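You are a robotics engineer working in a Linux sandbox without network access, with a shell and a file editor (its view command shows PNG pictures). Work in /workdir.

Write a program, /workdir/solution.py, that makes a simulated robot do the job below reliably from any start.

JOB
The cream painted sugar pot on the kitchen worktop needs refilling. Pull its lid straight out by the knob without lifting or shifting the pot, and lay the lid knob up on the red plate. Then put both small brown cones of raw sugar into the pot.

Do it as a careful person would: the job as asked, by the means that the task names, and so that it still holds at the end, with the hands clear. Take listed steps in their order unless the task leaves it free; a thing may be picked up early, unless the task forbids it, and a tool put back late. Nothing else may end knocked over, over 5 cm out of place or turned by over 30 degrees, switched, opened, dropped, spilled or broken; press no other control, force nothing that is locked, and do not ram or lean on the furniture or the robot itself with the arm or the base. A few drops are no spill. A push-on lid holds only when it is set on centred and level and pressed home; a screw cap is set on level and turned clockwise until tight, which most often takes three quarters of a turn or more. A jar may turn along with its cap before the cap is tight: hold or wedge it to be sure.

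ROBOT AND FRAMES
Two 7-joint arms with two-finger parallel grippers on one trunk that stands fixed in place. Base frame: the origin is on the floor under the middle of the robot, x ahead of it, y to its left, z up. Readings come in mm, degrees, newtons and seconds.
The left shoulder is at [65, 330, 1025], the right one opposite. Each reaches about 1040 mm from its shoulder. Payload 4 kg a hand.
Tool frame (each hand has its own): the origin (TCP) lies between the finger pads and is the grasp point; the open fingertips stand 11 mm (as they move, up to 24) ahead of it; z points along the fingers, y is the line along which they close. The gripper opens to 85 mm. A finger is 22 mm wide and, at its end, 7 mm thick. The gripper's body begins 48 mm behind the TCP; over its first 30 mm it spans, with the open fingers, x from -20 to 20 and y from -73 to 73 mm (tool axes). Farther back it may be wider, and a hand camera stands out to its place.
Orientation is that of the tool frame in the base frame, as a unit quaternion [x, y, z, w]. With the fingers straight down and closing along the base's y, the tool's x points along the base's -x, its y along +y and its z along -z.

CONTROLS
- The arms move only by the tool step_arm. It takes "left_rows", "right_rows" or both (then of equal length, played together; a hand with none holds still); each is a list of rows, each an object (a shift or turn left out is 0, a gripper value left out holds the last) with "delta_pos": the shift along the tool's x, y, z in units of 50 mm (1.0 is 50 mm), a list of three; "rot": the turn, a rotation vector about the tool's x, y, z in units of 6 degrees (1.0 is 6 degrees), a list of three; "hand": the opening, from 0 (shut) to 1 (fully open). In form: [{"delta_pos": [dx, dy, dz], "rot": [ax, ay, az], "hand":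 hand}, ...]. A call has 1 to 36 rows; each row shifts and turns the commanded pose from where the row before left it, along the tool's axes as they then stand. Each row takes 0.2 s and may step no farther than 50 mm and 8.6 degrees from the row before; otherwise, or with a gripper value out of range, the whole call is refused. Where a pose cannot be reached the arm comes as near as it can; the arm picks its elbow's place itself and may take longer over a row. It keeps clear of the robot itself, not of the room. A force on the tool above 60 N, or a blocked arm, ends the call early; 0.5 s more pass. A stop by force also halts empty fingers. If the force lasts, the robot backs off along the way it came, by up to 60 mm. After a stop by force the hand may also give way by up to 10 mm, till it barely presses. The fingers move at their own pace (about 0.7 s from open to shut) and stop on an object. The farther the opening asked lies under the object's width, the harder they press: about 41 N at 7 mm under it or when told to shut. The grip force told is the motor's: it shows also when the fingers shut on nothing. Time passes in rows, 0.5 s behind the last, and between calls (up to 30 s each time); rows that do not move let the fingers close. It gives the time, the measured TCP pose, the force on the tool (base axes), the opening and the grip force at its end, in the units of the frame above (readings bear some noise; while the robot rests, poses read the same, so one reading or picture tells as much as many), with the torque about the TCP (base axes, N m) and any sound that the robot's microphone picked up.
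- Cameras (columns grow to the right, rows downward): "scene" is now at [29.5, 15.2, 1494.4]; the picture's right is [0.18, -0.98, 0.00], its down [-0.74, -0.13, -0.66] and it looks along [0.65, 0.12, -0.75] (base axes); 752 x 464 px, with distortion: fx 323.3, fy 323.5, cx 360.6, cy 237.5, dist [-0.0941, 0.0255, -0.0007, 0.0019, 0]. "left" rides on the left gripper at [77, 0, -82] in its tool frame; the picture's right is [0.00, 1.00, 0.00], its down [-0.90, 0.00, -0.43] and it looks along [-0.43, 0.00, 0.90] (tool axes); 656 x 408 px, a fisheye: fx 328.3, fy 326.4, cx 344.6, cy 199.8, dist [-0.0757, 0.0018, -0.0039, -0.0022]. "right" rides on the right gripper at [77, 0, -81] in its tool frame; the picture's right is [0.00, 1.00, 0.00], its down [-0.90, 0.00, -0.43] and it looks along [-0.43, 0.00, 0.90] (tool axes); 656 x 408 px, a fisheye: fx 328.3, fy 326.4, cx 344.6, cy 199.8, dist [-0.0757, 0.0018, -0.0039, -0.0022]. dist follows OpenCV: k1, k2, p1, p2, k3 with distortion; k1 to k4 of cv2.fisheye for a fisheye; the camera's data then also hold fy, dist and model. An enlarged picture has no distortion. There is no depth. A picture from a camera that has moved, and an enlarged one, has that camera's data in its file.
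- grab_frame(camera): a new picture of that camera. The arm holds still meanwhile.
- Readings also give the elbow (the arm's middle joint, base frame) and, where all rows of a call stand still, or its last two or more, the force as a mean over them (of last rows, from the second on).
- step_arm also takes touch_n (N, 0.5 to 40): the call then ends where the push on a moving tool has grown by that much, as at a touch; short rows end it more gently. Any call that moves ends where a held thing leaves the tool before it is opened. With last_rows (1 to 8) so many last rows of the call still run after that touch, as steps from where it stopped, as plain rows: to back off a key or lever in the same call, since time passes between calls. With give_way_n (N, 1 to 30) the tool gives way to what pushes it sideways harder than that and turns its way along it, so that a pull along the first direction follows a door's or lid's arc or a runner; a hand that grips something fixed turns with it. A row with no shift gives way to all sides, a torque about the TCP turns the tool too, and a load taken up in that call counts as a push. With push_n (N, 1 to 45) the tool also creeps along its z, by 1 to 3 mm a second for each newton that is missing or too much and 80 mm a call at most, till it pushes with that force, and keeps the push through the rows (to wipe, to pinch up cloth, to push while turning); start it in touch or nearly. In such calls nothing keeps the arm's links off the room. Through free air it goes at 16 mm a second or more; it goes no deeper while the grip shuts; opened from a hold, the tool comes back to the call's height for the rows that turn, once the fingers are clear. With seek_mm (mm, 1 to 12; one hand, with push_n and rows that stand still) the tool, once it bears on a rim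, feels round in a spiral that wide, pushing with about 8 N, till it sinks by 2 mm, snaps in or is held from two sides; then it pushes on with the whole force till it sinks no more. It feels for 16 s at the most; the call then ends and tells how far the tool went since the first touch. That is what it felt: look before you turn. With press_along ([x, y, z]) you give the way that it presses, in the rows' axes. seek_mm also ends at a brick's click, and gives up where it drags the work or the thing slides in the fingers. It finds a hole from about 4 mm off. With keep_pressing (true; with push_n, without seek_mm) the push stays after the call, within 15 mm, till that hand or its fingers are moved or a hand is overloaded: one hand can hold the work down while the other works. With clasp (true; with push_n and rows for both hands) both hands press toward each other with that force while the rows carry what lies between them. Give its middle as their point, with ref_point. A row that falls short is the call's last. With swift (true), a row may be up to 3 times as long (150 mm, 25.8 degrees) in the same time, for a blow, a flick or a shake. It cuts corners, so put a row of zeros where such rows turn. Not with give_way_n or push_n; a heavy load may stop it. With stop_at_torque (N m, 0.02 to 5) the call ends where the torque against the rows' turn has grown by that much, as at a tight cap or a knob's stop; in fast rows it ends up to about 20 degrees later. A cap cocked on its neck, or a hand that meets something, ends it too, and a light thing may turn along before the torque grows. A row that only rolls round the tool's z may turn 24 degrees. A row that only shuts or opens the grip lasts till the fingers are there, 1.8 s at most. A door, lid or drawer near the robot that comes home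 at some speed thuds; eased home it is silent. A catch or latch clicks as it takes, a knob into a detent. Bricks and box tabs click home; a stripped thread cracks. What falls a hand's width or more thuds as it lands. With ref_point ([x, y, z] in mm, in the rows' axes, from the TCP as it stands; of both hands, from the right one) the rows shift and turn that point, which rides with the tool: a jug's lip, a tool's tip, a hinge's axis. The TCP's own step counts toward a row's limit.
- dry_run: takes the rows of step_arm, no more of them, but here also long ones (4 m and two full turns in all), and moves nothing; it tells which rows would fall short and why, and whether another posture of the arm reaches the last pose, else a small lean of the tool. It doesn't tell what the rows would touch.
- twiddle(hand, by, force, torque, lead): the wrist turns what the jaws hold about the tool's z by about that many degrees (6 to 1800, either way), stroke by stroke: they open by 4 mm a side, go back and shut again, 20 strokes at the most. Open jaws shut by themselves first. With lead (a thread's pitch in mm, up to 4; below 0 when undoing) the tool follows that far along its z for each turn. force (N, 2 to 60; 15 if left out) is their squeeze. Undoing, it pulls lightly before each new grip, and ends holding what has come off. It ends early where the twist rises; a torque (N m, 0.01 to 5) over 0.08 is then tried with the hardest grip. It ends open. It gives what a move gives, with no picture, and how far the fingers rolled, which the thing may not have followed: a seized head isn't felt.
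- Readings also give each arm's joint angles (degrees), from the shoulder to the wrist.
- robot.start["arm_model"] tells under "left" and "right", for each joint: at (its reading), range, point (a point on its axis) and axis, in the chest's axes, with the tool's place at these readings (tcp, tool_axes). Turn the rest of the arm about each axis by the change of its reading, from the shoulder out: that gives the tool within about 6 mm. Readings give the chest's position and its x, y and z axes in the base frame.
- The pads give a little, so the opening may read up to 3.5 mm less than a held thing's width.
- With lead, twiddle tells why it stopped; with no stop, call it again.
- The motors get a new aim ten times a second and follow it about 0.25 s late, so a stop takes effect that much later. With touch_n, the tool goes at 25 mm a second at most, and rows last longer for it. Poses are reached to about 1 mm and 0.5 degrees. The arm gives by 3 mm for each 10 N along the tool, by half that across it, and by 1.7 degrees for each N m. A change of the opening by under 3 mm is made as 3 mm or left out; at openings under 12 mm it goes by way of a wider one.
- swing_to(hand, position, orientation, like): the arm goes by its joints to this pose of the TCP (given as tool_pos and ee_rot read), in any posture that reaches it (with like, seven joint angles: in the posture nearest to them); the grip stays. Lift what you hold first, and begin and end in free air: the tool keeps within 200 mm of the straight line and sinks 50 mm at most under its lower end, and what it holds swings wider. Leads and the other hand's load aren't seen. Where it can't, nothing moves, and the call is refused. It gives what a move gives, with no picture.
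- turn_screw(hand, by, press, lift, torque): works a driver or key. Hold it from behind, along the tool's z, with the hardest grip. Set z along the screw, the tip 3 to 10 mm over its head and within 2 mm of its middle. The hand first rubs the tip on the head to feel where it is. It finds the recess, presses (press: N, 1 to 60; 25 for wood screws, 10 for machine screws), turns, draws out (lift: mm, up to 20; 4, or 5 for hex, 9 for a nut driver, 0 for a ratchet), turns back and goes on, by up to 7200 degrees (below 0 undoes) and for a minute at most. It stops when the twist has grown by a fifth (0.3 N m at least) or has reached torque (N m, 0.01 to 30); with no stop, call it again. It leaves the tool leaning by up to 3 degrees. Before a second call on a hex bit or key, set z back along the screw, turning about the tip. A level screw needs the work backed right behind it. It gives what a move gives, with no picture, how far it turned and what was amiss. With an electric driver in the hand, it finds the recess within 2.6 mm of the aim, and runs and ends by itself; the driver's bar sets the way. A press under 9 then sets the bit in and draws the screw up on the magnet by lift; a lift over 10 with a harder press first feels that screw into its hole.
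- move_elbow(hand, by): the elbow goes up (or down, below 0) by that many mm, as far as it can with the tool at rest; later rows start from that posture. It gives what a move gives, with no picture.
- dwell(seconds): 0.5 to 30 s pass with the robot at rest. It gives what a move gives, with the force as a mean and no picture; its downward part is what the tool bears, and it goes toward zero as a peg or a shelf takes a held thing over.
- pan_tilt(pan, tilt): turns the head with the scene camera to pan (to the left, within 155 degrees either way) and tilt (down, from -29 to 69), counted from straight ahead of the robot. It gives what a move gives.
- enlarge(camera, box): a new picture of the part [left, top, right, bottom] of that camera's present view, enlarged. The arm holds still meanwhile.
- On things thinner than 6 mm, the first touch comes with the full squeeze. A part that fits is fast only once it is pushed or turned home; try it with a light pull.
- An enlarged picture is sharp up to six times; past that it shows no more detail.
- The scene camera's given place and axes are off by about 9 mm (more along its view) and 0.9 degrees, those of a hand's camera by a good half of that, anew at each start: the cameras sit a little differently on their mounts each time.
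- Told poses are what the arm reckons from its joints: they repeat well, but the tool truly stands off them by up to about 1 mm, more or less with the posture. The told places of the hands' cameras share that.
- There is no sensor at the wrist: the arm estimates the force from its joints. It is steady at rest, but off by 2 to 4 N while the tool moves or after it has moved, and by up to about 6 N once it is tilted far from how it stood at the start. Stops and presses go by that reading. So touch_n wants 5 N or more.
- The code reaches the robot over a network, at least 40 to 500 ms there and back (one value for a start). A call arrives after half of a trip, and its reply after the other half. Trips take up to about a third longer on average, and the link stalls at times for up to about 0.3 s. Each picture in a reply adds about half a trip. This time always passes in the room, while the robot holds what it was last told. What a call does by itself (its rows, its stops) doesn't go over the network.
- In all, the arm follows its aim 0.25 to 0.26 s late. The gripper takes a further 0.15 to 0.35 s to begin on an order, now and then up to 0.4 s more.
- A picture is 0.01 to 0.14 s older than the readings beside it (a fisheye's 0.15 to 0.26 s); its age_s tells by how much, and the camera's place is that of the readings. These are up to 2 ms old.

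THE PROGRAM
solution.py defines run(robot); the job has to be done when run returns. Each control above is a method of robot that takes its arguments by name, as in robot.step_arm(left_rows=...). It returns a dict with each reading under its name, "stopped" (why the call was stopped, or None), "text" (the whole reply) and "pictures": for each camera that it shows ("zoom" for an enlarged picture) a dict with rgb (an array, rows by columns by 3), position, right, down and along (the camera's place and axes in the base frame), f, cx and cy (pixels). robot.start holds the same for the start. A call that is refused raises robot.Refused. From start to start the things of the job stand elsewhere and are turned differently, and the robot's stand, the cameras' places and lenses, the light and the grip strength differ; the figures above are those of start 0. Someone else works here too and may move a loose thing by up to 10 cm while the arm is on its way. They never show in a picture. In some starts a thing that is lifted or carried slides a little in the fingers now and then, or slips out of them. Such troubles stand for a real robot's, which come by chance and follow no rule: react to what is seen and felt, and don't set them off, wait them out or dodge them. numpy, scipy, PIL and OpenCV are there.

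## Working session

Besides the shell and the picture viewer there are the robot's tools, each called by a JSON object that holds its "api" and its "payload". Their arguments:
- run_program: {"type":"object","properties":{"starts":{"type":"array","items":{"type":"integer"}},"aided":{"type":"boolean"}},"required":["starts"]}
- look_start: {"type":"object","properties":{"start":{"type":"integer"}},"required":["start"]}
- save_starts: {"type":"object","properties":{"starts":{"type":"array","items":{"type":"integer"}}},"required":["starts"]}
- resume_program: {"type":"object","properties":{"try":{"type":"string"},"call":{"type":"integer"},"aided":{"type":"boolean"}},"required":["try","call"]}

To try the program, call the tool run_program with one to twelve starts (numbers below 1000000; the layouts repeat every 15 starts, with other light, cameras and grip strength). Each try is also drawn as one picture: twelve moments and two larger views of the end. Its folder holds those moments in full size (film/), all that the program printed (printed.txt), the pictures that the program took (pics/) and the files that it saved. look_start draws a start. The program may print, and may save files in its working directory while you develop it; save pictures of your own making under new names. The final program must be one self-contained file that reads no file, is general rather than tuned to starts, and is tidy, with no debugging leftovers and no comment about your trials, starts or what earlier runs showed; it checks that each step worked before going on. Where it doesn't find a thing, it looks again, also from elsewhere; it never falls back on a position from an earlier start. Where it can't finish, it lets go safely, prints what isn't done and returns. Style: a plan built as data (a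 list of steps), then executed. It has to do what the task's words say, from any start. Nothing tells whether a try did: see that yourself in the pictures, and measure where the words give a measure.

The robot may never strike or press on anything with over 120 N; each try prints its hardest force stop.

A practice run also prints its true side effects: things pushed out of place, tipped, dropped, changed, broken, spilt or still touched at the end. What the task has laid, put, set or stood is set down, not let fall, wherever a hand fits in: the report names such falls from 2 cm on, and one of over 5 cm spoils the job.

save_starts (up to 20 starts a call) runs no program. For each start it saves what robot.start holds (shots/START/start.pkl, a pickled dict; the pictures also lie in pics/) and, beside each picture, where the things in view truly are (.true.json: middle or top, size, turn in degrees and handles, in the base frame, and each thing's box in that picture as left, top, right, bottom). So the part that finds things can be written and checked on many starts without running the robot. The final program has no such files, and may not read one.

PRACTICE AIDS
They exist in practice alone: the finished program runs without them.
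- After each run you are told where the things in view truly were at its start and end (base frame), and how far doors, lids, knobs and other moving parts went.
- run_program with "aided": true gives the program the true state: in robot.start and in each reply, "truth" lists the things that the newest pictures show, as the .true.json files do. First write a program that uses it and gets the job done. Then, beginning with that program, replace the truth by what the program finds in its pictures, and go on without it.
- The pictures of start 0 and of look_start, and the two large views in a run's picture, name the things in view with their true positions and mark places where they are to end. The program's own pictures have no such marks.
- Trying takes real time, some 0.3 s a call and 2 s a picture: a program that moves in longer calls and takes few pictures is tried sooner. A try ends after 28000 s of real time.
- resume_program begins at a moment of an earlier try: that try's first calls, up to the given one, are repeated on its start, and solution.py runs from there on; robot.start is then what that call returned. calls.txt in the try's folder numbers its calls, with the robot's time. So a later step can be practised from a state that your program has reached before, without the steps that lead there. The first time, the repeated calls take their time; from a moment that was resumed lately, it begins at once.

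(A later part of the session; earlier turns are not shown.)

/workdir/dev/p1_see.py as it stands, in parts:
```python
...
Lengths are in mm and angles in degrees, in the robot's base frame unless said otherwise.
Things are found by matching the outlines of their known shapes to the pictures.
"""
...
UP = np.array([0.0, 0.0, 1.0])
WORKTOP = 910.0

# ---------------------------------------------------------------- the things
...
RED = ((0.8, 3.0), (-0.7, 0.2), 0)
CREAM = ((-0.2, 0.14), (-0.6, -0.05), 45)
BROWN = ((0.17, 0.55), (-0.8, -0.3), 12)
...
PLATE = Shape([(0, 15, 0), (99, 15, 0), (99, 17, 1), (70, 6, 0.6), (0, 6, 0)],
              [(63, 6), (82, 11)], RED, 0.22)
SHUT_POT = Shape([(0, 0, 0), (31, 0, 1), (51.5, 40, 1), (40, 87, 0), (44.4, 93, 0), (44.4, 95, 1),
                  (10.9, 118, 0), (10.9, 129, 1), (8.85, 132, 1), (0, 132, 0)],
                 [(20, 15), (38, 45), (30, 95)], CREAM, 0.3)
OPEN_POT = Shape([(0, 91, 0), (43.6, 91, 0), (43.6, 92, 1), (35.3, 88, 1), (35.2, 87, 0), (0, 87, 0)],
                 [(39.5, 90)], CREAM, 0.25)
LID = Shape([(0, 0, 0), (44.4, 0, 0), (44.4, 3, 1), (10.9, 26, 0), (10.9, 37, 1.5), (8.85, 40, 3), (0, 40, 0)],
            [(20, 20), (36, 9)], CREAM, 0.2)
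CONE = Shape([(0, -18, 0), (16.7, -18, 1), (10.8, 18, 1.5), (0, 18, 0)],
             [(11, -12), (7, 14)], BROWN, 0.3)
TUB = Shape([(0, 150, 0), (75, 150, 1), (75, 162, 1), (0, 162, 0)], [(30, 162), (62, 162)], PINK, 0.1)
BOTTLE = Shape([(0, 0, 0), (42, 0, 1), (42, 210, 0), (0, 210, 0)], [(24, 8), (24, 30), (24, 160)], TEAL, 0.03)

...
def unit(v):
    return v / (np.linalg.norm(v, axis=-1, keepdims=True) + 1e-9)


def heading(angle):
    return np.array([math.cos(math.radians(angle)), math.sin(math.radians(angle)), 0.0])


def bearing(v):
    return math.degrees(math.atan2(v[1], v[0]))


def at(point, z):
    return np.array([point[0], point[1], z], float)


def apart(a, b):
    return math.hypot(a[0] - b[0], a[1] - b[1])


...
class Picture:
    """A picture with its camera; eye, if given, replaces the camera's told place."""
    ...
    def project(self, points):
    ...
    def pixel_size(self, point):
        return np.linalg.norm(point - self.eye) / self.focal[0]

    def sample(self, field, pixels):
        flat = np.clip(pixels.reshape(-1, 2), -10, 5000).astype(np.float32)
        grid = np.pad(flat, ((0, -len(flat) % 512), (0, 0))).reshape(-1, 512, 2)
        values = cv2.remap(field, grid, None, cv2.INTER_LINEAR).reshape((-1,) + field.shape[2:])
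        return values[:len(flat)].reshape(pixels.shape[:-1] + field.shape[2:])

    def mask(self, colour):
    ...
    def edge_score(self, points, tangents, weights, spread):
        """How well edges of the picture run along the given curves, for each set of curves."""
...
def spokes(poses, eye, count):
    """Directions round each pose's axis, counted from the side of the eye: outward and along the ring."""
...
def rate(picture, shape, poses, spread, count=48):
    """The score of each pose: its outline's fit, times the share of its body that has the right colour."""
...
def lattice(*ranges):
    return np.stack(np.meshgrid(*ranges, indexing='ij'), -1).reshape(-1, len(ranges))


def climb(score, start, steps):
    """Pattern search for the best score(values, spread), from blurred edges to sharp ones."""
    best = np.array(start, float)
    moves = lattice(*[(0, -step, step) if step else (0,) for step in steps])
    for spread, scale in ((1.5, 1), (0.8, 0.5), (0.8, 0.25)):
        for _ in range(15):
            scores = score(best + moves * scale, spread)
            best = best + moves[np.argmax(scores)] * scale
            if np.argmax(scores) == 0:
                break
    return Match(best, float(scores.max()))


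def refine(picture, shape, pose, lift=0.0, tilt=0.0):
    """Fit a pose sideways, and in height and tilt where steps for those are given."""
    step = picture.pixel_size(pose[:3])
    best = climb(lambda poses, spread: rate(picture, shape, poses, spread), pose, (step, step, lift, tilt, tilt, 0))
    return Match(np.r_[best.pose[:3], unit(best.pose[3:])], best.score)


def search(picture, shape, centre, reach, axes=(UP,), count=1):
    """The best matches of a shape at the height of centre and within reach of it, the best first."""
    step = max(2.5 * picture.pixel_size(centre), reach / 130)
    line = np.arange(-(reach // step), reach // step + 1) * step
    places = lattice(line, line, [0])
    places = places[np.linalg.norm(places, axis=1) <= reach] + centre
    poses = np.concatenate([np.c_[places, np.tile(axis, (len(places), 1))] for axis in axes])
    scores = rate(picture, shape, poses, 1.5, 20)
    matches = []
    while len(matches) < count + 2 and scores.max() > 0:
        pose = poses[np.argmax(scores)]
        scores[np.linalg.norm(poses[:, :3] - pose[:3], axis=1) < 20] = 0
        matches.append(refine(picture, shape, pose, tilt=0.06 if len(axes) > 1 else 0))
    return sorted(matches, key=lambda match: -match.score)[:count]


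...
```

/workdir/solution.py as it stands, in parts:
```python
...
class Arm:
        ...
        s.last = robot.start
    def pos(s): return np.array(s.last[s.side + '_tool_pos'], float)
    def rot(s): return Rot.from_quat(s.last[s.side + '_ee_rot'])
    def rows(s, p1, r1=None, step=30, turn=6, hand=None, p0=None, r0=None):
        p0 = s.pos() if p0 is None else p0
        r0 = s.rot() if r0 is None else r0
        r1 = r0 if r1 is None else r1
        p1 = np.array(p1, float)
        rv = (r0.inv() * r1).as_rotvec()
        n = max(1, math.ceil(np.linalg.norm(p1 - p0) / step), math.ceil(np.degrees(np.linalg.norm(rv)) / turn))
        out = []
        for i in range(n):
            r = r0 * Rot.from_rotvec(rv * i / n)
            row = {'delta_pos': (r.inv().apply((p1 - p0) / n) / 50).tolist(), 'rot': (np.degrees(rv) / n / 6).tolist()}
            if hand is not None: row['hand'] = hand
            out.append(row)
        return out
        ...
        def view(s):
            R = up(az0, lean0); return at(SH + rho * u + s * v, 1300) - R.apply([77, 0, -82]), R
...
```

View /tmp/m0.png

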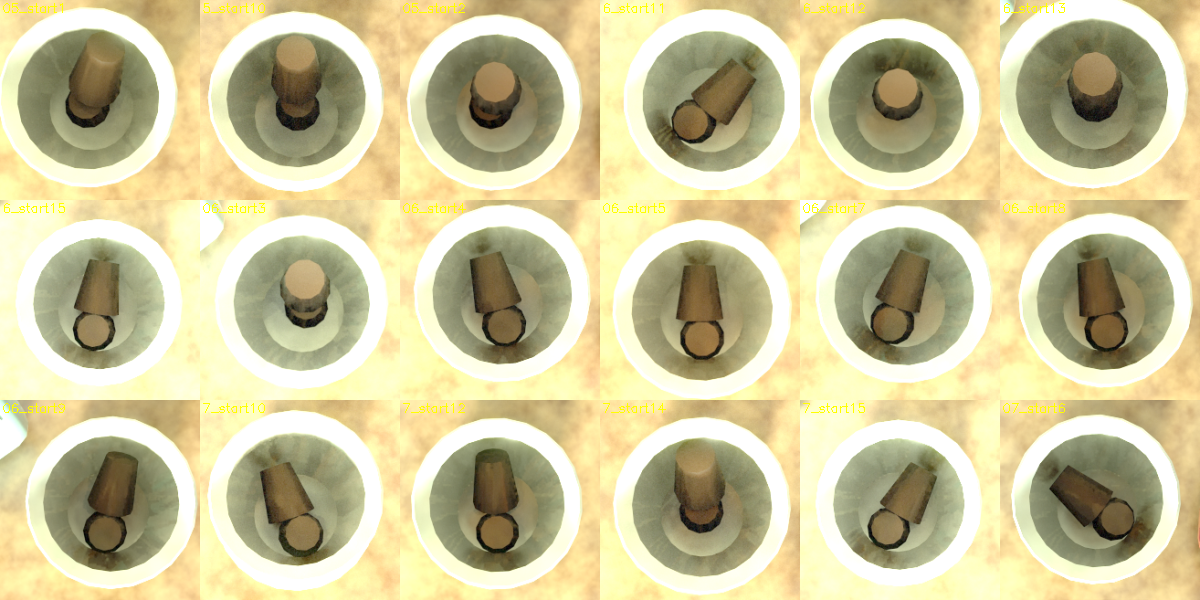

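```bash
cd /workdir/dev; python3 - <<'E'
s=open('p1_see.py').read()
s=s.replace("[(63, 6), (82, 11)], RED, 0.22)","[(63, 6), (82, 11)], RED, 0.22)")
s=s.replace("[(39.5, 90)], CREAM, 0.25)","[(39.5, 90)], CREAM, 0.38)")
s=s.replace("[(20, 20), (36, 9)], CREAM, 0.2)","[(20, 20), (36, 9)], CREAM, 0.28)")
s=s.replace("[(11, -12), (7, 14)], BROWN, 0.3)","[(11, -12), (7, 14)], BROWN, 0.48)")
s=s.replace("PINK, 0.1)","PINK, 0.2)").replace("TEAL, 0.03)","TEAL, 0.1)")
s=s.replace("((1.5, 1), (0.8, 0.5), (0.8, 0.25))","((3, 2), (1.5, 1), (0.8, 0.5), (0.8, 0.25))")
s=s[:s.index('def search(')]+'''def search(picture, shape, centre, reach, axes=(UP,), count=1, lift=0.0, tilt=0.0):
    """The best matches of a shape at the height of centre and within reach of it, the best first."""
    pixel = picture.pixel_size(centre)
    step = max(2.5 * pixel, min(reach / 60, 2.5))
    line = np.arange(-(reach // step), reach // step + 1) * step
    places = lattice(line, line, [0])
    places = places[np.linalg.norm(places, axis=1) <= reach] + centre
    poses = np.concatenate([np.c_[places, np.tile(axis, (len(places), 1))] for axis in axes])
    scores = rate(picture, shape, poses, round(0.6 * step / pixel, 1), 20)
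    matches = []
    while len(matches) < count + 2 and scores.max() > 0:
        pose = poses[np.argmax(scores)]
        scores[np.linalg.norm(poses[:, :3] - pose[:3], axis=1) < 20] = 0
        matches.append(refine(picture, shape, pose, lift, tilt))
    return best_apart(matches, shape)[:count]


def best_apart(matches, shape):
    """The matches that are good enough, the best first, without those that overlap a better one."""
    kept = []
    for match in sorted(matches, key=lambda match: -match.score):
        if match.score >= shape.least and all(apart(match.pose, other.pose) > 24 for other in kept):
            kept.append(match)
    return kept


def find(pictures, shape, centre, reach):
    """The place of an upright shape on the worktop by its best match in the pictures, or None."""
    matches = [match for picture in pictures for match in search(picture, shape, at(centre, WORKTOP), reach)]
    return best_apart(matches, shape)[0].pose[:3] if matches else None


def find_cones(picture, centre, reach, ground):
    """The poses of the cones, standing or lying, that rest at the height ground within reach of centre."""
    lying = [0.987 * heading(angle) - 0.162 * UP for angle in range(0, 360, 20)]
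    matches = search(picture, CONE, at(centre, ground + 18), reach, count=2)
    matches += search(picture, CONE, at(centre, ground + 13.8), reach, lying, count=2, tilt=0.03)
    return [match.pose for match in best_apart(matches, CONE)]


def find_lid(picture, places):
    """The pose of the lid, knob up though maybe tilted, near one of the places (centre, reach), or None."""
    axes = [UP] + [unit(UP + 0.3 * heading(angle)) for angle in range(0, 360, 60)]
    for centre, reach in places:
        for match in search(picture, LID, centre, reach, axes, lift=1.0, tilt=0.02):
            level = match.pose[5] > math.cos(math.radians(4)) and abs(match.pose[2] - centre[2]) < 6
            if not level:
                return match.pose
            sight = match.pose[:3] - picture.eye
            resting = picture.eye + sight * (centre[2] - picture.eye[2]) / sight[2]
            return refine(picture, LID, np.r_[resting, UP]).pose
    return None


def sugar_area(picture, pot):
    """How many square millimetres of the pot's mouth show something browner than its wall."""
    line = np.arange(-32.0, 33.0)
    mouth = lattice(line, line, [0])
    mouth = mouth[np.linalg.norm(mouth, axis=1) < 32] + pot + 87 * UP
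    rgb = picture.sample(cv2.GaussianBlur(picture.rgb, (0, 0), 1.5), picture.project(mouth))
    redness = np.log((rgb[:, 0] + 2) / (rgb[:, 1] + 2))
    return int((redness > np.percentile(redness, 35) + 0.24).sum())


def camera_mount(shots):
    """The hand camera's place in the tool frame, from the edges of the fully open fingers, or None.

    shots: (picture, tool rotation) of pictures taken with the fingers fully open.
    """
    y, z = FULL / 2, 10.5
    edges = [((11, y + 1, z), (11, y + 6.5, z), 4), ((11, y + 7, z - 1), (11, y + 7, z - 36), 8),
             ((8, y, z), (-8, y, z), 6), ((-11, y, z - 4), (-11, y, z - 34), 8),
             ((11, y + 2, z - 37.5), (11, y + 6.5, z - 37.5), 3), ((11, y + 1.4, z - 2), (11, y + 1.4, z - 36), 6)]
    lines = [np.linspace(a, b, n) * [1, side, 1] for a, b, n in edges for side in (1, -1)]
    points = np.concatenate(lines)
    tangents = np.concatenate([unit(np.gradient(line, axis=0)) for line in lines])

    def score(mounts, spread):
        return np.mean([picture.edge_score(picture.eye + (points - mounts[:, None]) @ rot.as_matrix().T,
                                           rot.apply(tangents), np.ones(len(points)), spread)
                        for picture, rot in shots], axis=0)

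    mounts = CAMERA + lattice(np.arange(-16, 17), np.arange(-16, 17), np.arange(-22, 23, 2))
    best = climb(score, mounts[np.argmax(score(mounts, 1.5))], (0.5, 0.5, 0.5))
    return best.pose if best.score > 0.25 else None
'''
s=s.replace("WORKTOP = 910.0\n","""WORKTOP = 910.0                     # height of the kitchen's worktop
HEADROOM = WORKTOP + 435            # the wrist stays below this under the wall cabinet
CAMERA = np.array([77.0, 0, -82])   # the hand camera's nominal place in the tool frame
FULL, AJAR = 85.0, 46.0             # openings of the gripper
TIP = 24.0                          # the fingertips' lead over the TCP when they hold a small thing
WRIST = np.array([0, 0, -310.0])    # the wrist in the tool frame
SHOULDERS = {'left': np.array([65.0, 330, 1025]), 'right': np.array([65.0, -330, 1025])}
""")
open('p1_see.py','w').write(s)
E
cat > p2_do.py <<'E'


# ---------------------------------------------------------------- moving

Pose = namedtuple('Pose', 'pos rot')
# An upright cylinder that the hand keeps away from.
Obstacle = namedtuple('Obstacle', 'centre radius top')


class Trouble(Exception):
    """An action did not work."""


class Slipped(Trouble):
    """The held thing has left the fingers."""


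def leaning(azimuth, lean, roll=0):
    """Fingers down and tipped by lean toward azimuth, the camera on that side unless rolled."""
    return Rotation.from_euler('ZYZ', [azimuth, 180 - lean, 180 + roll], degrees=True)


def tips_at(point, rot):
    return Pose(point - rot.apply([0, 0, TIP]), rot)


def backed(pose, by):
    return Pose(pose.pos - pose.rot.apply([0, 0, by]), pose.rot)


def raised(pose, by):
    return Pose(pose.pos + by * UP, pose.rot)


def between(start, end, step, turn):
    """Evenly spaced poses after start up to end, no more than step and turn apart."""
    shift, twist = end.pos - start.pos, (start.rot.inv() * end.rot).as_rotvec()
    count = max(1, math.ceil(np.linalg.norm(shift) / step), math.ceil(math.degrees(np.linalg.norm(twist)) / turn))
    return [Pose(start.pos + shift * share, start.rot * Rotation.from_rotvec(twist * share))
            for share in np.arange(1, count + 1) / count]


def trace(start, stops, step, turn=6):
    poses = [start]
    for stop in stops:
        poses += between(poses[-1], stop, step, turn)
    return poses


def hand_hull(opening):
    """Corner points of fingers, gripper body, camera and wrist in the tool frame."""
    half = opening / 2
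    both_sides = [(11, half + 7, 23), (11, half + 14, 0), (14, half + 31, -26), (14, 68, -48), (14, 68, -85),
                  (40, 30, -110), (33, 33, -150), (33, 33, -200), (40, 40, -250), (40, 40, -300)]
    one_side = [(62, 17, -84), (95, 17, -72), (105, 17, -105), (88, 47, -150), (-60, 17, -115)]
    points = np.array(both_sides + [(-x, y, z) for x, y, z in both_sides] + one_side, float)
    return np.r_[points, points * [1, -1, 1]]


def clearance(poses, hull, obstacles):
    points = np.concatenate([pose.pos + pose.rot.apply(hull) for pose in poses])
    gaps = [np.maximum(np.linalg.norm(points[:, :2] - centre[:2], axis=1) - radius, points[:, 2] - top).min()
            for centre, radius, top in obstacles]
    return min(gaps, default=1000.0)


class Arm:
    """One arm with its gripper and its hand camera."""

    def __init__(self, robot, side):
        self.robot, self.side, self.shoulder = robot, side, SHOULDERS[side]
        self.mount = CAMERA
        self.holding = False
        self.read(robot.start)

    def read(self, reply):
        self.pose = Pose(np.array(reply[self.side + '_tool_pos'], float), Rotation.from_quat(reply[self.side + '_ee_rot']))
        self.width = reply[self.side + '_width']

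    def play(self, rows, **options):
        """Play rows; tell whether a touch ended them, and raise Trouble at any other stop."""
        for first in range(0, len(rows), 36):
            reply = self.robot.step_arm(**{self.side + '_rows': rows[first:first + 36]}, **options)
            self.read(reply)
            stopped = reply['stopped']
            if self.holding and (self.width < 12 or 'left the tool' in (stopped or '')):
                self.holding = False
                raise Slipped('it slipped out of the fingers')
            if stopped and 'as much as was asked' in stopped:
                return True
            if stopped:
                raise Trouble(stopped)
        return False

    def move(self, *stops, step=30, opening=None, **options):
        poses = trace(self.pose, stops, step)
        rows = [{'delta_pos': (a.rot.inv().apply(b.pos - a.pos) / 50).tolist(),
                 'rot': ((a.rot.inv() * b.rot).as_rotvec(degrees=True) / 6).tolist()}
                for a, b in zip(poses, poses[1:] + poses[-1:])]
        if opening is not None:
            rows[0]['hand'] = opening / FULL
        touched = self.play(rows, **options)
        if not touched and np.linalg.norm(self.pose.pos - stops[-1].pos) > 12:
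            raise Trouble('the arm fell short of its aim')

    def ease(self, goal, slack):
        """Creep toward goal until within slack of it or held up by something; tell whether it got there."""
        for _ in range(4):
            before = self.pose.pos
            self.move(goal, step=4, touch_n=5)
            if np.linalg.norm(self.pose.pos - goal.pos) <= slack:
                return True
            if np.linalg.norm(self.pose.pos - before) < 2.5:
                break
        return False

    def swing(self, goal):
        """Go to a pose in free air in the posture with the elbow up and the wrist unrolled."""
        turn = bearing(goal.pos - self.shoulder) * (-1 if self.side == 'left' else 1)
        reply = self.robot.swing_to(hand=self.side, position=goal.pos.tolist(), orientation=goal.rot.as_quat().tolist(),
                                    like=[turn, 10, 0, 100, 0, 50, 0])
        self.read(reply)
        if reply['stopped']:
            raise Trouble(reply['stopped'])

    def grip(self, least, most):
        self.play([{'hand': 0.0}])
        if not least <= self.width <= most:
            self.release(AJAR)
            raise Trouble('the fingers did not get a proper hold')
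        self.holding = True

    def release(self, opening):
        self.holding = False
        self.play([{'hand': opening / FULL}])

    def park(self):
        self.move(Pose(np.array([320.0, self.shoulder[1] * 0.9, max(self.pose.pos[2], WORKTOP + 290)]), self.pose.rot))

    def eye(self):
        return self.pose.pos + self.pose.rot.apply(self.mount)

    def look(self):
        return Picture(self.robot.grab_frame(camera=self.side)['pictures'][self.side], self.eye())

    def close_up(self, picture, centre, reach):
        """An enlargement of what lies within reach of centre in the present picture, or None if out of view."""
        pixels = picture.project(centre + reach * np.array([heading(angle) for angle in range(0, 360, 30)]))
        size = picture.rgb.shape[1::-1]
        low, high = np.clip(pixels.min(0), 0, size), np.clip(pixels.max(0), 0, size)
        if (high - low).min() < 50:
            return None
        data = self.robot.enlarge(camera=self.side, box=[int(v) for v in (*low, *high)])['pictures']['zoom']
        return Picture(data, self.eye(), shrink=max(1.0, 0.5 * data['f'] / np.linalg.norm(centre - self.eye())))

    def strain(self, pose):
        """By how much a pose overstretches or cramps the arm, or takes the wrist too near the wall cabinet."""
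        wrist = pose.pos + pose.rot.apply(WRIST)
        reach = np.linalg.norm(wrist - self.shoulder)
        return max(0, reach - 710) + max(0, 300 - reach) / 2 + max(0, wrist[2] - HEADROOM)


# ---------------------------------------------------------------- the job

def lid_grip(lid, azimuth, lean):
    """The tool pose that pinches the knob of a lid in the given pose."""
    tilt = Rotation.from_rotvec(unit(np.cross(UP, lid[3:])) * math.acos(min(1.0, lid[5])))
    return tips_at(lid[:3] + tilt.apply(31.7 * UP + 6 * heading(azimuth)), tilt * leaning(azimuth, lean))


def cone_grip(cone, rot):
    """The tool pose that pinches a standing cone by its upper half, or a lying one round its waist."""
    if cone[5] > 0.7:
        return tips_at(cone[:3] + 1.5 * UP, rot)
    x, y, z = rot.as_matrix()[2]
    depth = max(0.0, 11.3 - 11 * abs(x) - 26 * abs(y))
    return tips_at(cone[:3] + rot.apply([0, 0, depth / -z]), rot)


class Job:
    """What is known of the things, and the actions of the plan."""

    def __init__(self, robot):
        self.robot = robot
        self.arms = {side: Arm(robot, side) for side in SHOULDERS}
        self.arm = None
        self.pot = self.plate = self.lid = None
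        self.clutter = []
        self.cones = []         # poses of the cones known to be on the worktop
        self.cones_left = 2
        self.sugar_seen = 0     # brown area in the pot's mouth at the last look
        self.load = None        # hull of the held thing in the tool frame
        self.taken_at = None    # tool pose at which it was taken
        self.grip_lean = None

    # ------------------------------------------------------------ places and ways

    def centre(self):
        return np.mean([place for place in (self.pot, self.plate) if place is not None], axis=0)

    def ground(self, point):
        return WORKTOP + 6 if apart(point, self.plate) < 75 else WORKTOP

    def obstacles(self, but=()):
        things = {'clutter': self.clutter, 'cones': [Obstacle(cone, 19, cone[2] + 18) for cone in self.cones]}
        if self.pot is not None:
            things['pot'] = [Obstacle(self.pot, 52, WORKTOP + 65), Obstacle(self.pot, 45, WORKTOP + 92)]
        if self.plate is not None:
            things['plate'] = [Obstacle(self.plate, 100, WORKTOP + 17)]
        if self.lid is not None and not self.arm.holding:
            things['lid'] = [Obstacle(self.lid, 45, self.lid[2] + 14), Obstacle(self.lid, 25, self.lid[2] + 40)]
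        return [obstacle for name, group in things.items() if name not in but for obstacle in group]

    def hull(self):
        return np.r_[hand_hull(self.arm.width), self.load] if self.arm.holding else hand_hull(AJAR)

    def choose(self, point, pose_for, leans, but=(), rolls=(0,), cost=lambda pose: 0):
        """The (azimuth, lean, roll) with which pose_for gives the roomiest and easiest pose near point."""
        ahead, hull, obstacles = bearing(point - self.arm.shoulder), hand_hull(AJAR), self.obstacles(but)
        options = []
        for turn, lean, roll in lattice(np.arange(-90, 91, 10), leans, rolls):
            pose = pose_for(ahead + turn, lean, roll)
            way_in = [pose, backed(pose, 20), backed(pose, 45)]
            room = clearance(way_in, hull, obstacles)
            effort = 0.3 * abs(turn) + abs(lean - leans[0]) + 0.4 * abs(roll) + cost(pose)
            effort += 5 * max(map(self.arm.strain, way_in)) + 2 * max(0, 25 - room) + 10 * max(0, 6 - room)
            options.append((effort, room, (ahead + turn, lean, roll)))
        _, room, best = min(options)
        if room < -6:
            raise Trouble('there is no room for the hand')
        return best

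    def travel(self, goal, preferred=(), opening=None):
        """Go to goal by the first way that keeps clear of the things, else by the one with the most room."""
        start, hull, obstacles = self.arm.pose, self.hull(), self.obstacles()
        height = min(max(start.pos[2], goal.pos[2]), WORKTOP + 165)
        upper, lower = (start, goal) if start.pos[2] > goal.pos[2] else (goal, start)
        over = Pose(at(lower.pos, max(height, lower.pos[2])), upper.rot)
        ways = [*preferred, [], [over]]
        for detour, angle in lattice([60, 120], np.arange(0, 360, 45)):
            aside = Pose(at((start.pos + goal.pos) / 2 + detour * heading(angle), over.pos[2]), upper.rot)
            if self.arm.strain(aside) < 20:
                ways.append([over, aside] if lower is start else [aside, over])
        enough = min(15, clearance([start, goal], hull, obstacles) - 1)
        way = max(ways, key=lambda way: min(enough, clearance(trace(start, [*way, goal], 15), hull, obstacles)))
        self.arm.move(*way, goal, step=20 if self.arm.holding else 30, opening=opening)

    def viewpoint(self, aside, tip_down=0):
        """A pose high before the worktop from which the hand camera overlooks it."""
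        azimuth, far = bearing(self.centre() - self.arm.shoulder), apart(self.centre(), self.arm.shoulder)
        out = max(far - 290, 290)
        rot = leaning(azimuth, np.clip(25.5 + math.degrees(math.atan2(far - 150 - out, 390)), 22, 45) - tip_down)
        eye = at(self.arm.shoulder + out * heading(azimuth) + aside * heading(azimuth + 90), WORKTOP + 390)
        return Pose(eye - rot.apply(CAMERA), rot)

    def viewpoints(self):
        """Take the hand to one overlooking pose after another, and give the picture from each."""
        for aside, tip_down in ((70, 0), (-70, 0), (0, 15), (170, 0), (-170, 0)):
            self.travel(self.viewpoint(aside, tip_down), opening=None if self.arm.holding else FULL)
            yield self.arm.look()

    def hover(self, point, behind, height, leans):
        """Take the hand to a pose behind and above point, from which its camera looks down on it."""
        def pose_for(azimuth, lean, _):
            return Pose(at(point - behind * heading(azimuth), height), leaning(azimuth, lean))
        self.travel(pose_for(*self.choose(point, lambda *way: backed(pose_for(*way), -20), leans, but=['lid', 'pot'])),
                    opening=AJAR)
        return self.arm.look()

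    def relocate(self, shape, place):
        """Where a thing that stood at place is now: seen from here, else from the overlooking poses."""
        found = find([self.arm.look()], shape, place, 130)
        if found is not None:
            return found
        for picture in self.viewpoints():
            found = find([picture], shape, place, 250)
            if found is not None:
                return found
        raise Trouble('the pot or the plate is out of sight')

    # ------------------------------------------------------------ finding the work

    def find_work(self):
        """Find pot or plate with the head camera, and pick the arm on that side."""
        pan, tilt = self.robot.start['head pan, tilt']
        pictures = [Picture(self.robot.start['pictures']['scene'])]
        for turn in (0, 40, -40, 80, -80, None):
            ahead = np.array([400.0, 0, 0])
            self.pot, self.plate = find(pictures, SHUT_POT, ahead, 1000), find(pictures, PLATE, ahead, 1000)
            if self.pot is not None or self.plate is not None:
                break
            if turn is None:
                raise Trouble('neither pot nor plate is in sight')
            for arm in self.arms.values():
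                arm.park()
            self.robot.pan_tilt(pan=pan + turn, tilt=tilt)
            pictures = [Picture(self.robot.grab_frame(camera='scene')['pictures']['scene'])]
        arm, spare = sorted(self.arms.values(), key=lambda arm: apart(arm.shoulder, self.centre()))
        spare.park()
        self.arm = arm
        arm.swing(self.viewpoint(70))

    def survey(self):
        """Place the hand camera by the fingers in its pictures, then find pot, plate and the tall things."""
        shots = []
        for picture in self.viewpoints():
            shots.append((picture, self.arm.pose))
            mount = camera_mount([(picture, pose.rot) for picture, pose in shots]) if len(shots) > 1 else None
            if mount is None:
                continue
            self.arm.mount = mount
            for picture, pose in shots:
                picture.eye = pose.pos + pose.rot.apply(mount)
            pictures = [picture for picture, _ in shots]
            pot, plate = (find(pictures, shape, self.centre(), 400) for shape in (SHUT_POT, PLATE))
            if pot is None or plate is None:
                continue
            self.pot, self.plate, self.lid = pot, plate, np.r_[pot + 92 * UP, UP]
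            tall = [(find(pictures, shape, pot, 500), radius, WORKTOP + height)
                    for shape, radius, height in ((TUB, 79, 162), (BOTTLE, 52, 275))]
            self.clutter = [Obstacle(*thing) for thing in tall if thing[0] is not None]
            return
        raise Trouble('pot and plate were not both found')

    # ------------------------------------------------------------ taking hold

    def pinch(self, pose, thing, shape, widths):
        """Close in on a thing from just above it and grip it."""
        if not self.arm.ease(pose, 3):
            raise Trouble('the fingers met something on the way down')
        self.arm.grip(*widths)
        rims, _ = spokes(thing[None], self.arm.eye(), 12)
        points = np.concatenate([thing[:3] + h * thing[3:] + r * rims[0] for r, h, _ in shape.profile])
        self.load, self.taken_at = pose.rot.inv().apply(points - pose.pos), pose

    def let_go(self):
        """Set down whatever is held, where it was taken, and draw the hand back from the things."""
        if self.arm.holding:
            self.travel(raised(self.taken_at, 25))
            self.arm.ease(Pose(at(self.taken_at.pos, WORKTOP + TIP), self.taken_at.rot), 1)
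            self.arm.release(AJAR)
        if self.arm.pose.pos[2] < WORKTOP + 145:
            self.arm.move(backed(self.arm.pose, 45), step=12)

    # ------------------------------------------------------------ the lid

    def lid_places(self):
        """Where the lid may rest: on the pot, on the plate or on the worktop, the likeliest first."""
        places = [(self.pot + 92 * UP, 130), (self.plate + 6 * UP, 70), (at(self.lid, WORKTOP), 200)]
        return sorted(places, key=lambda place: abs(place[0][2] - self.lid[2]))

    def see_lid(self):
        """Find the lid from close by, looking for it from farther off where it is not there."""
        for _ in range(4):
            picture = self.hover(self.lid, 65, max(self.lid[2] + 78, WORKTOP + 150), (32, 36, 40))
            lid = find_lid(picture, self.lid_places())
            if lid is None:
                lids = (find_lid(picture, self.lid_places()) for picture in self.viewpoints())
                lid = next((lid for lid in lids if lid is not None), None)
                if lid is None:
                    raise Trouble('the lid is nowhere to be seen with its knob up')
                self.lid = lid
                continue
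            moved, self.lid = apart(lid, self.lid), lid
            if moved < 30:
                return picture
        raise Trouble('the lid does not stay in its place')

    def take_lid(self):
        self.see_lid()
        if self.lid[2] > WORKTOP + 80 and apart(self.lid, self.pot) > 25:
            self.pot = at(self.lid, WORKTOP)
        but = ['lid', 'pot'] if self.lid[2] > WORKTOP + 60 else ['lid', 'plate']
        azimuth, lean, _ = self.choose(self.lid, lambda a, l, _: lid_grip(self.lid, a, l), (31, 35, 39), but)
        self.travel(backed(lid_grip(self.lid, azimuth, lean), 28))
        lid = find_lid(self.arm.look(), [(at(self.lid, self.lid[2]), 12)])
        if lid is None or apart(lid, self.lid) > 5:
            raise Trouble('the lid has moved')
        self.lid, self.grip_lean = lid, lean
        self.pinch(lid_grip(lid, azimuth, lean), lid, LID, (18, 26))
        self.arm.move(raised(self.arm.pose, 26), step=6)

    def lay_lid(self):
        def resting():
            lid = np.r_[self.plate + 6 * UP, UP]
            way = self.choose(lid, lambda a, l, _: lid_grip(lid, a, l), (self.grip_lean,), ['plate'])
            return lid_grip(lid, *way[:2])
        try:
            for _ in range(3):
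                start, above = self.arm.pose, raised(resting(), 30)
                clear = Pose(start.pos + 110 * unit(at(above.pos - start.pos, 0)), above.rot)
                self.travel(above, [[clear]] if start.pos[2] > WORKTOP + 120 else [])
                plate = self.relocate(PLATE, self.plate)
                moved, self.plate = apart(plate, self.plate), plate
                if moved < 8 and self.arm.pose.pos[2] < above.pos[2] + 10:
                    break
            else:
                raise Trouble('the plate does not stay in its place')
            rest = resting()
            self.arm.move(raised(rest, 18), step=8)
            self.arm.ease(raised(rest, -6), 10)
        except Slipped:
            below = self.arm.pose.pos
            self.lid = np.r_[at(below, WORKTOP + 92 if apart(below, self.pot) < 45 else self.ground(below)), UP]
            raise
        if self.arm.pose.pos[2] > rest.pos[2] + 14:
            raise Trouble('the lid met something above the plate')
        self.arm.release(AJAR)
        self.lid = np.r_[self.plate + 6 * UP, UP]
        self.arm.move(backed(self.arm.pose, 35), step=10)

    def lid_is_laid(self):
        plate = find([self.see_lid()], PLATE, self.plate, 130)
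        self.plate = self.plate if plate is None else plate
        level = self.lid[5] > math.cos(math.radians(8)) and self.lid[2] < WORKTOP + 20
        return plate is not None and level and apart(self.lid, plate) < 25

    def check_lid(self):
        if not self.lid_is_laid():
            raise Trouble('the lid does not lie level in the plate')

    def keep_lid(self):
        if not self.lid_is_laid():
            self.take_lid()
            self.lay_lid()
            self.check_lid()

    # ------------------------------------------------------------ the cones

    def scan(self, picture, centre, reach):
        """The cones outside the pot within reach of centre, from an enlargement of the present picture."""
        near = self.arm.close_up(picture, at(centre, WORKTOP + 18), reach + 28)
        if near is None:
            return []
        return [cone for cone in find_cones(near, centre, reach, self.ground(centre)) if apart(cone, self.pot) > 45]

    def note(self, cones):
        self.cones = cones + [old for old in self.cones if all(apart(old, cone) > 24 for cone in cones)]

    def find_cones(self):
        """Search the worktop piece by piece until the cones that are still out are known."""
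        if len(self.cones) >= self.cones_left:
            return
        azimuth = bearing(self.pot - self.arm.shoulder)
        pieces = [self.pot - near * heading(azimuth) + aside * heading(azimuth + 90)
                  for aside in (0, 200, -200) for near in (170, 370, -30)]
        for picture in self.viewpoints():
            for piece in pieces:
                spots = piece + lattice([-80, -40, 0, 40, 80], [-80, -40, 0, 40, 80], [0])
                if picture.sample(picture.mask(BROWN), picture.project(spots)).mean() > 0.1:
                    self.note(self.scan(picture, piece, 142))
                if len(self.cones) >= self.cones_left:
                    return
        if not self.cones:
            raise Trouble('no cone is in sight')

    def take_cone(self):
        self.cones.sort(key=lambda cone: apart(cone, self.pot))
        expected = self.cones[0]
        picture = self.hover(expected, 65, WORKTOP + 150, (25, 30, 35))
        seen = self.scan(picture, expected, 125)
        del self.cones[0]
        self.note(seen)
        if not seen:
            raise Trouble('the cone is not where it was')
        cone = min(seen, key=lambda cone: apart(cone, expected))
        self.cones = [other for other in self.cones if other is not cone]
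        try:
            if cone[5] > 0.7:
                way = self.choose(cone, lambda *way: cone_grip(cone, leaning(*way)), (25, 18, 12, 32, 38))
            else:
                def askew(pose):
                    jaws = pose.rot.apply([0, 1, 0])
                    return 200 * abs(jaws @ cone[3:]) + 120 * abs(jaws[2])
                way = self.choose(cone, lambda *way: cone_grip(cone, leaning(*way)), (15, 8, 0, 22, 30),
                                  rolls=(0, -25, 25, -50, 50), cost=askew)
            rot = leaning(*way)
            self.travel(backed(cone_grip(cone, rot), 45))
            again = self.scan(self.arm.look(), cone, 14)
            if not again or apart(again[0], cone) > 4 or again[0][3:] @ cone[3:] < 0.9:
                raise Trouble('the cone has moved')
            cone = again[0]
            self.pinch(cone_grip(cone, rot), cone, CONE, (20, 37))
            self.arm.move(raised(self.arm.pose, 18), step=6)
        except Trouble:
            self.cones.append(cone)
            raise

    def carry_cone(self):
        """Carry the cone low to the pot, lift it over the rim and lower it into the neck."""
        for _ in range(3):
            def entry(azimuth, lean, _):
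                return Pose(self.pot + 87 * UP, leaning(azimuth, lean))
            azimuth, lean, _ = self.choose(self.pot, entry, (25, 30, 35), ['pot'])
            start, rot = self.arm.pose, leaning(azimuth, lean)
            before = Pose(at(self.pot - 80 * heading(azimuth), WORKTOP + 152), rot)
            low = self.pot + min(125, apart(start.pos, self.pot)) * unit(at(start.pos - self.pot, 0))
            ways = [[Pose(at(low, start.pos[2] + 5), rot)], [Pose(at(low, start.pos[2] + 5), rot), Pose(at(low, before.pos[2]), rot)]]
            self.travel(before, ways if start.pos[2] < WORKTOP + 100 else [])
            pot = self.relocate(OPEN_POT, self.pot)
            moved, self.pot = apart(pot, self.pot), pot
            if moved < 6 and np.linalg.norm(self.arm.pose.pos - before.pos) < 15:
                break
        else:
            raise Trouble('the pot does not stay in its place')
        neck = entry(azimuth, lean, 0)
        self.arm.move(Pose(at(self.pot - 20 * heading(azimuth), before.pos[2]), rot), backed(neck, 58), step=12)
        self.arm.ease(backed(neck, 30), 3)
        if not self.arm.ease(backed(neck, -1), 16):
            self.arm.move(backed(neck, 70), step=10)
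            raise Trouble('the cone did not go into the pot')

    def put_cone(self):
        try:
            self.carry_cone()
            self.arm.release(self.arm.width + 4.5)
        except Trouble as trouble:
            if isinstance(trouble, Slipped) and apart(self.arm.pose.pos, self.pot) < 60:
                return
            self.cones.append(np.r_[at(self.taken_at.pos if self.arm.holding else self.arm.pose.pos, WORKTOP + 18), UP])
            raise

    def check_pot(self):
        """Draw the fingers out of the pot and see that it holds more sugar than before."""
        self.arm.move(backed(self.arm.pose, max(1, WORKTOP + 135 - self.arm.pose.pos[2])), step=10)
        picture = self.hover(self.pot, 50, WORKTOP + 152, (25, 30, 35))
        pot = find([picture], OPEN_POT, self.pot, 130)
        if pot is None:
            raise Trouble('the pot is out of sight')
        self.pot = pot
        area = sugar_area(self.arm.close_up(picture, pot + 90 * UP, 50), pot)
        if area < self.sugar_seen + 60:
            raise Trouble('no new cone shows in the pot')
        self.sugar_seen, self.cones_left = area, self.cones_left - 1

    def withdraw(self):
        self.let_go()
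        self.travel(self.viewpoint(0), opening=FULL)


# ---------------------------------------------------------------- the plan

# A step's actions run in order; after trouble the hand lets go safely and the step begins anew.
Step = namedtuple('Step', 'name actions tries')
CONE_ACTIONS = [Job.find_cones, Job.take_cone, Job.put_cone, Job.check_pot]
PLAN = [
    Step('find the pot and the plate', [Job.find_work, Job.survey], 2),
    Step('lay the lid on the plate', [Job.take_lid, Job.lay_lid, Job.check_lid], 8),
    Step('put the first cone into the pot', CONE_ACTIONS, 10),
    Step('put the second cone into the pot', CONE_ACTIONS, 10),
    Step('see that the lid still lies on the plate', [Job.keep_lid], 3),
    Step('take the hand clear', [Job.withdraw], 2),
]


def attempt(job, name, actions):
    """Run actions in order; tell whether all of them worked."""
    try:
        for action in actions:
            action(job)
    except (Trouble, job.robot.Refused) as trouble:
        print(f'{name}: {trouble}')
        return False
    return True


def run(robot):
    job = Job(robot)
    for index, step in enumerate(PLAN):
        for _ in range(step.tries):
            if attempt(job, step.name, step.actions):
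                break
            if job.arm:
                attempt(job, 'let go', [Job.let_go])
        else:
            if job.arm:
                attempt(job, 'take the hand clear', [Job.withdraw])
            print('Not done:', '; '.join(step.name for step in PLAN[index:]))
            return
    print('Done: the lid lies on the plate and both cones are in the pot.')
E
cat > p3_dbg.py <<'E'


import builtins, pickle, time, traceback
_log = open('log.txt', 'w'); _keep = []
np.set_printoptions(precision=1, suppress=True, linewidth=200)
def log(*a): builtins.print(*a, file=_log, flush=True)
def print(*a): log('PRINT', *a); builtins.print(*a)
_truth = {}
class _Proxy:
    def __init__(s, r): s._r = r; s.start = r.start; s.Refused = r.Refused
    def __getattr__(s, n):
        f = getattr(s._r, n)
        def g(**kw):
            r = f(**kw)
            if 'left_tool_pos' in r:
                log('  ', n, len(kw.get('left_rows', [])), 't', r['t'], 'pos', r['left_tool_pos'], 'F', r['left_force'], 'w', r['left_width'], 'g', r['left_grip_force'], 'J', [round(v) for v in r['left_joint angles']], r['stopped'] or '')
            else:
                T = [(t['name'].split()[-1], t['centre'], t.get('tilt')) for t in r.get('truth', []) if 'sugar' in t['name'] or 'plate' in t['name']]
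                log('  ', n, len(_keep), kw.get('box', ''), T if n == 'grab_frame' else '')
                r = dict(r); r['eye'] = _job[0].arm.eye() if _job and _job[0].arm else None; _keep.append(r)
            return r
        return g
_job = []
def _wrap(name):
    f = globals()[name]
    def g(*a, **k):
        t = time.process_time(); r = f(*a, **k)
        log('    ', name, '->', r, '%.1fs' % (time.process_time() - t)); return r
    globals()[name] = g
for _n in ('find', 'find_cones', 'find_lid', 'sugar_area', 'camera_mount'): _wrap(_n)
_ba = best_apart
def best_apart(m, s):
    if s in (CONE, LID) and m: log('       scores', ' '.join('%.2f%s' % (x.score, '' if x.pose[5] > .7 else 'L') for x in sorted(m, key=lambda x: -x.score)))
    return _ba(m, s)
_ch = Job.choose
def _choose(self, *a, **k):
    r = _ch(self, *a, **k); log('     choose', np.array(r) - [bearing(a[0] - self.arm.shoulder), 0, 0] if len(a[0]) == 3 else np.array(r) - [bearing(a[0][:3] - self.arm.shoulder), 0, 0]); return r
Job.choose = _choose
_at = attempt
def attempt(job, name, actions):
    _job[:] = [job]
    def w(f):
        def g(j): log('==', f.__name__); return f(j)
        return g
    return _at(job, name, [w(f) for f in actions])
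_run = run
def run(robot):
    t = time.process_time()
    try: _run(_Proxy(robot))
    except Exception: log(traceback.format_exc()); raise
    finally: log('CPU', time.process_time() - t); pickle.dump([robot.start] + _keep, open('keep2.pkl', 'wb'))
E
sed -i 's/bearing(point - self.arm.shoulder), hand_hull/bearing(point[:3] - self.arm.shoulder), hand_hull/; s/Pose(at(point - behind \* heading(azimuth), height)/Pose(at(point, height) - behind * heading(azimuth)/; s/- behind \* heading(azimuth)), leaning/- behind * heading(azimuth), leaning/' p2_do.py; grep -n "behind \* heading" p2_do.py
cat > mk.sh <<'E'
cd /workdir/dev
if [ "$1" = dbg ]; then cat p1_see.py p2_do.py p3_dbg.py $2 > ../solution.py; else cat p1_see.py p2_do.py > ../solution.py; fi
python3 -m py_compile ../solution.py && echo built; rm -rf ../__pycache__
E
sh mk.sh dbg
```

```text
265:            return Pose(at(point, height) - behind * heading(azimuth), leaning(azimuth, lean))
built
```

{"api": "run_program", "payload": {"starts": [0], "aided": true}}

```text
start 0: the program ran to its end; ended at 129 s after 65 calls; force stops 0; side effects: none; picture: runs/008_start0/film.png
truly, at the start (base frame, mm): sugar pot lid middle [744.0, 433.0, 1022.0], turned 115.0 degrees; stall plate middle [773.0, 221.0, 918.0], turned -135.0 degrees; small cone of raw sugar middle [678.0, 337.0, 928.0], turned -68.0 degrees; painted sugar pot middle [744.0, 433.0, 956.0], turned 115.0 degrees; small cone of raw sugar middle [515.0, 285.0, 928.0], turned 165.0 degrees; back right burner knob middle [265.0, 463.0, 845.0], turned to -0.0 degrees (shut 0.0, open 160.0); front right burner knob middle [194.0, 534.0, 845.0], turned to 0.0 degrees (shut 0.0, open 160.0)
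truly, at the end (base frame, mm): sugar pot lid middle [772.0, 221.0, 936.0], turned 97.0 degrees; stall plate middle [773.0, 221.0, 918.0], turned -135.0 degrees; small cone of raw sugar middle [732.0, 444.0, 928.0], turned -90.0 degrees; painted sugar pot middle [744.0, 433.0, 956.0], turned 115.0 degrees; small cone of raw sugar middle [751.0, 418.0, 932.0], turned -154.0 degrees; tub lid middle [653.0, 610.0, 1066.0], turned -135.0 degrees; storage tub middle [653.0, 610.0, 985.0], turned -135.0 degrees; hand gel pump middle [804.0, 549.0, 1172.0], slid to -0.0 (shut 0.0, open 14.0); jar of mayonnaise middle [304.0, -502.0, 845.0], turned -115.0 degrees; back right burner knob middle [265.0, 463.0, 845.0], turned to -0.0 degrees (shut 0.0, open 160.0)
truly, parts that move: back right burner knob turns from 0 (shut) to 160 (open) degrees: -0 at the start, -0 to -0 on the way, -0 at the end; front right burner knob turns from 0 (shut) to 160 (open) degrees: 0 at the start, 0 to 0 on the way, 0 at the end; hand gel pump slides from 0 (shut) to 14 (open) mm: -0 at the start, -0 to -0 on the way, -0 at the end
Done: the lid lies on the plate and both cones are in the pot.
```

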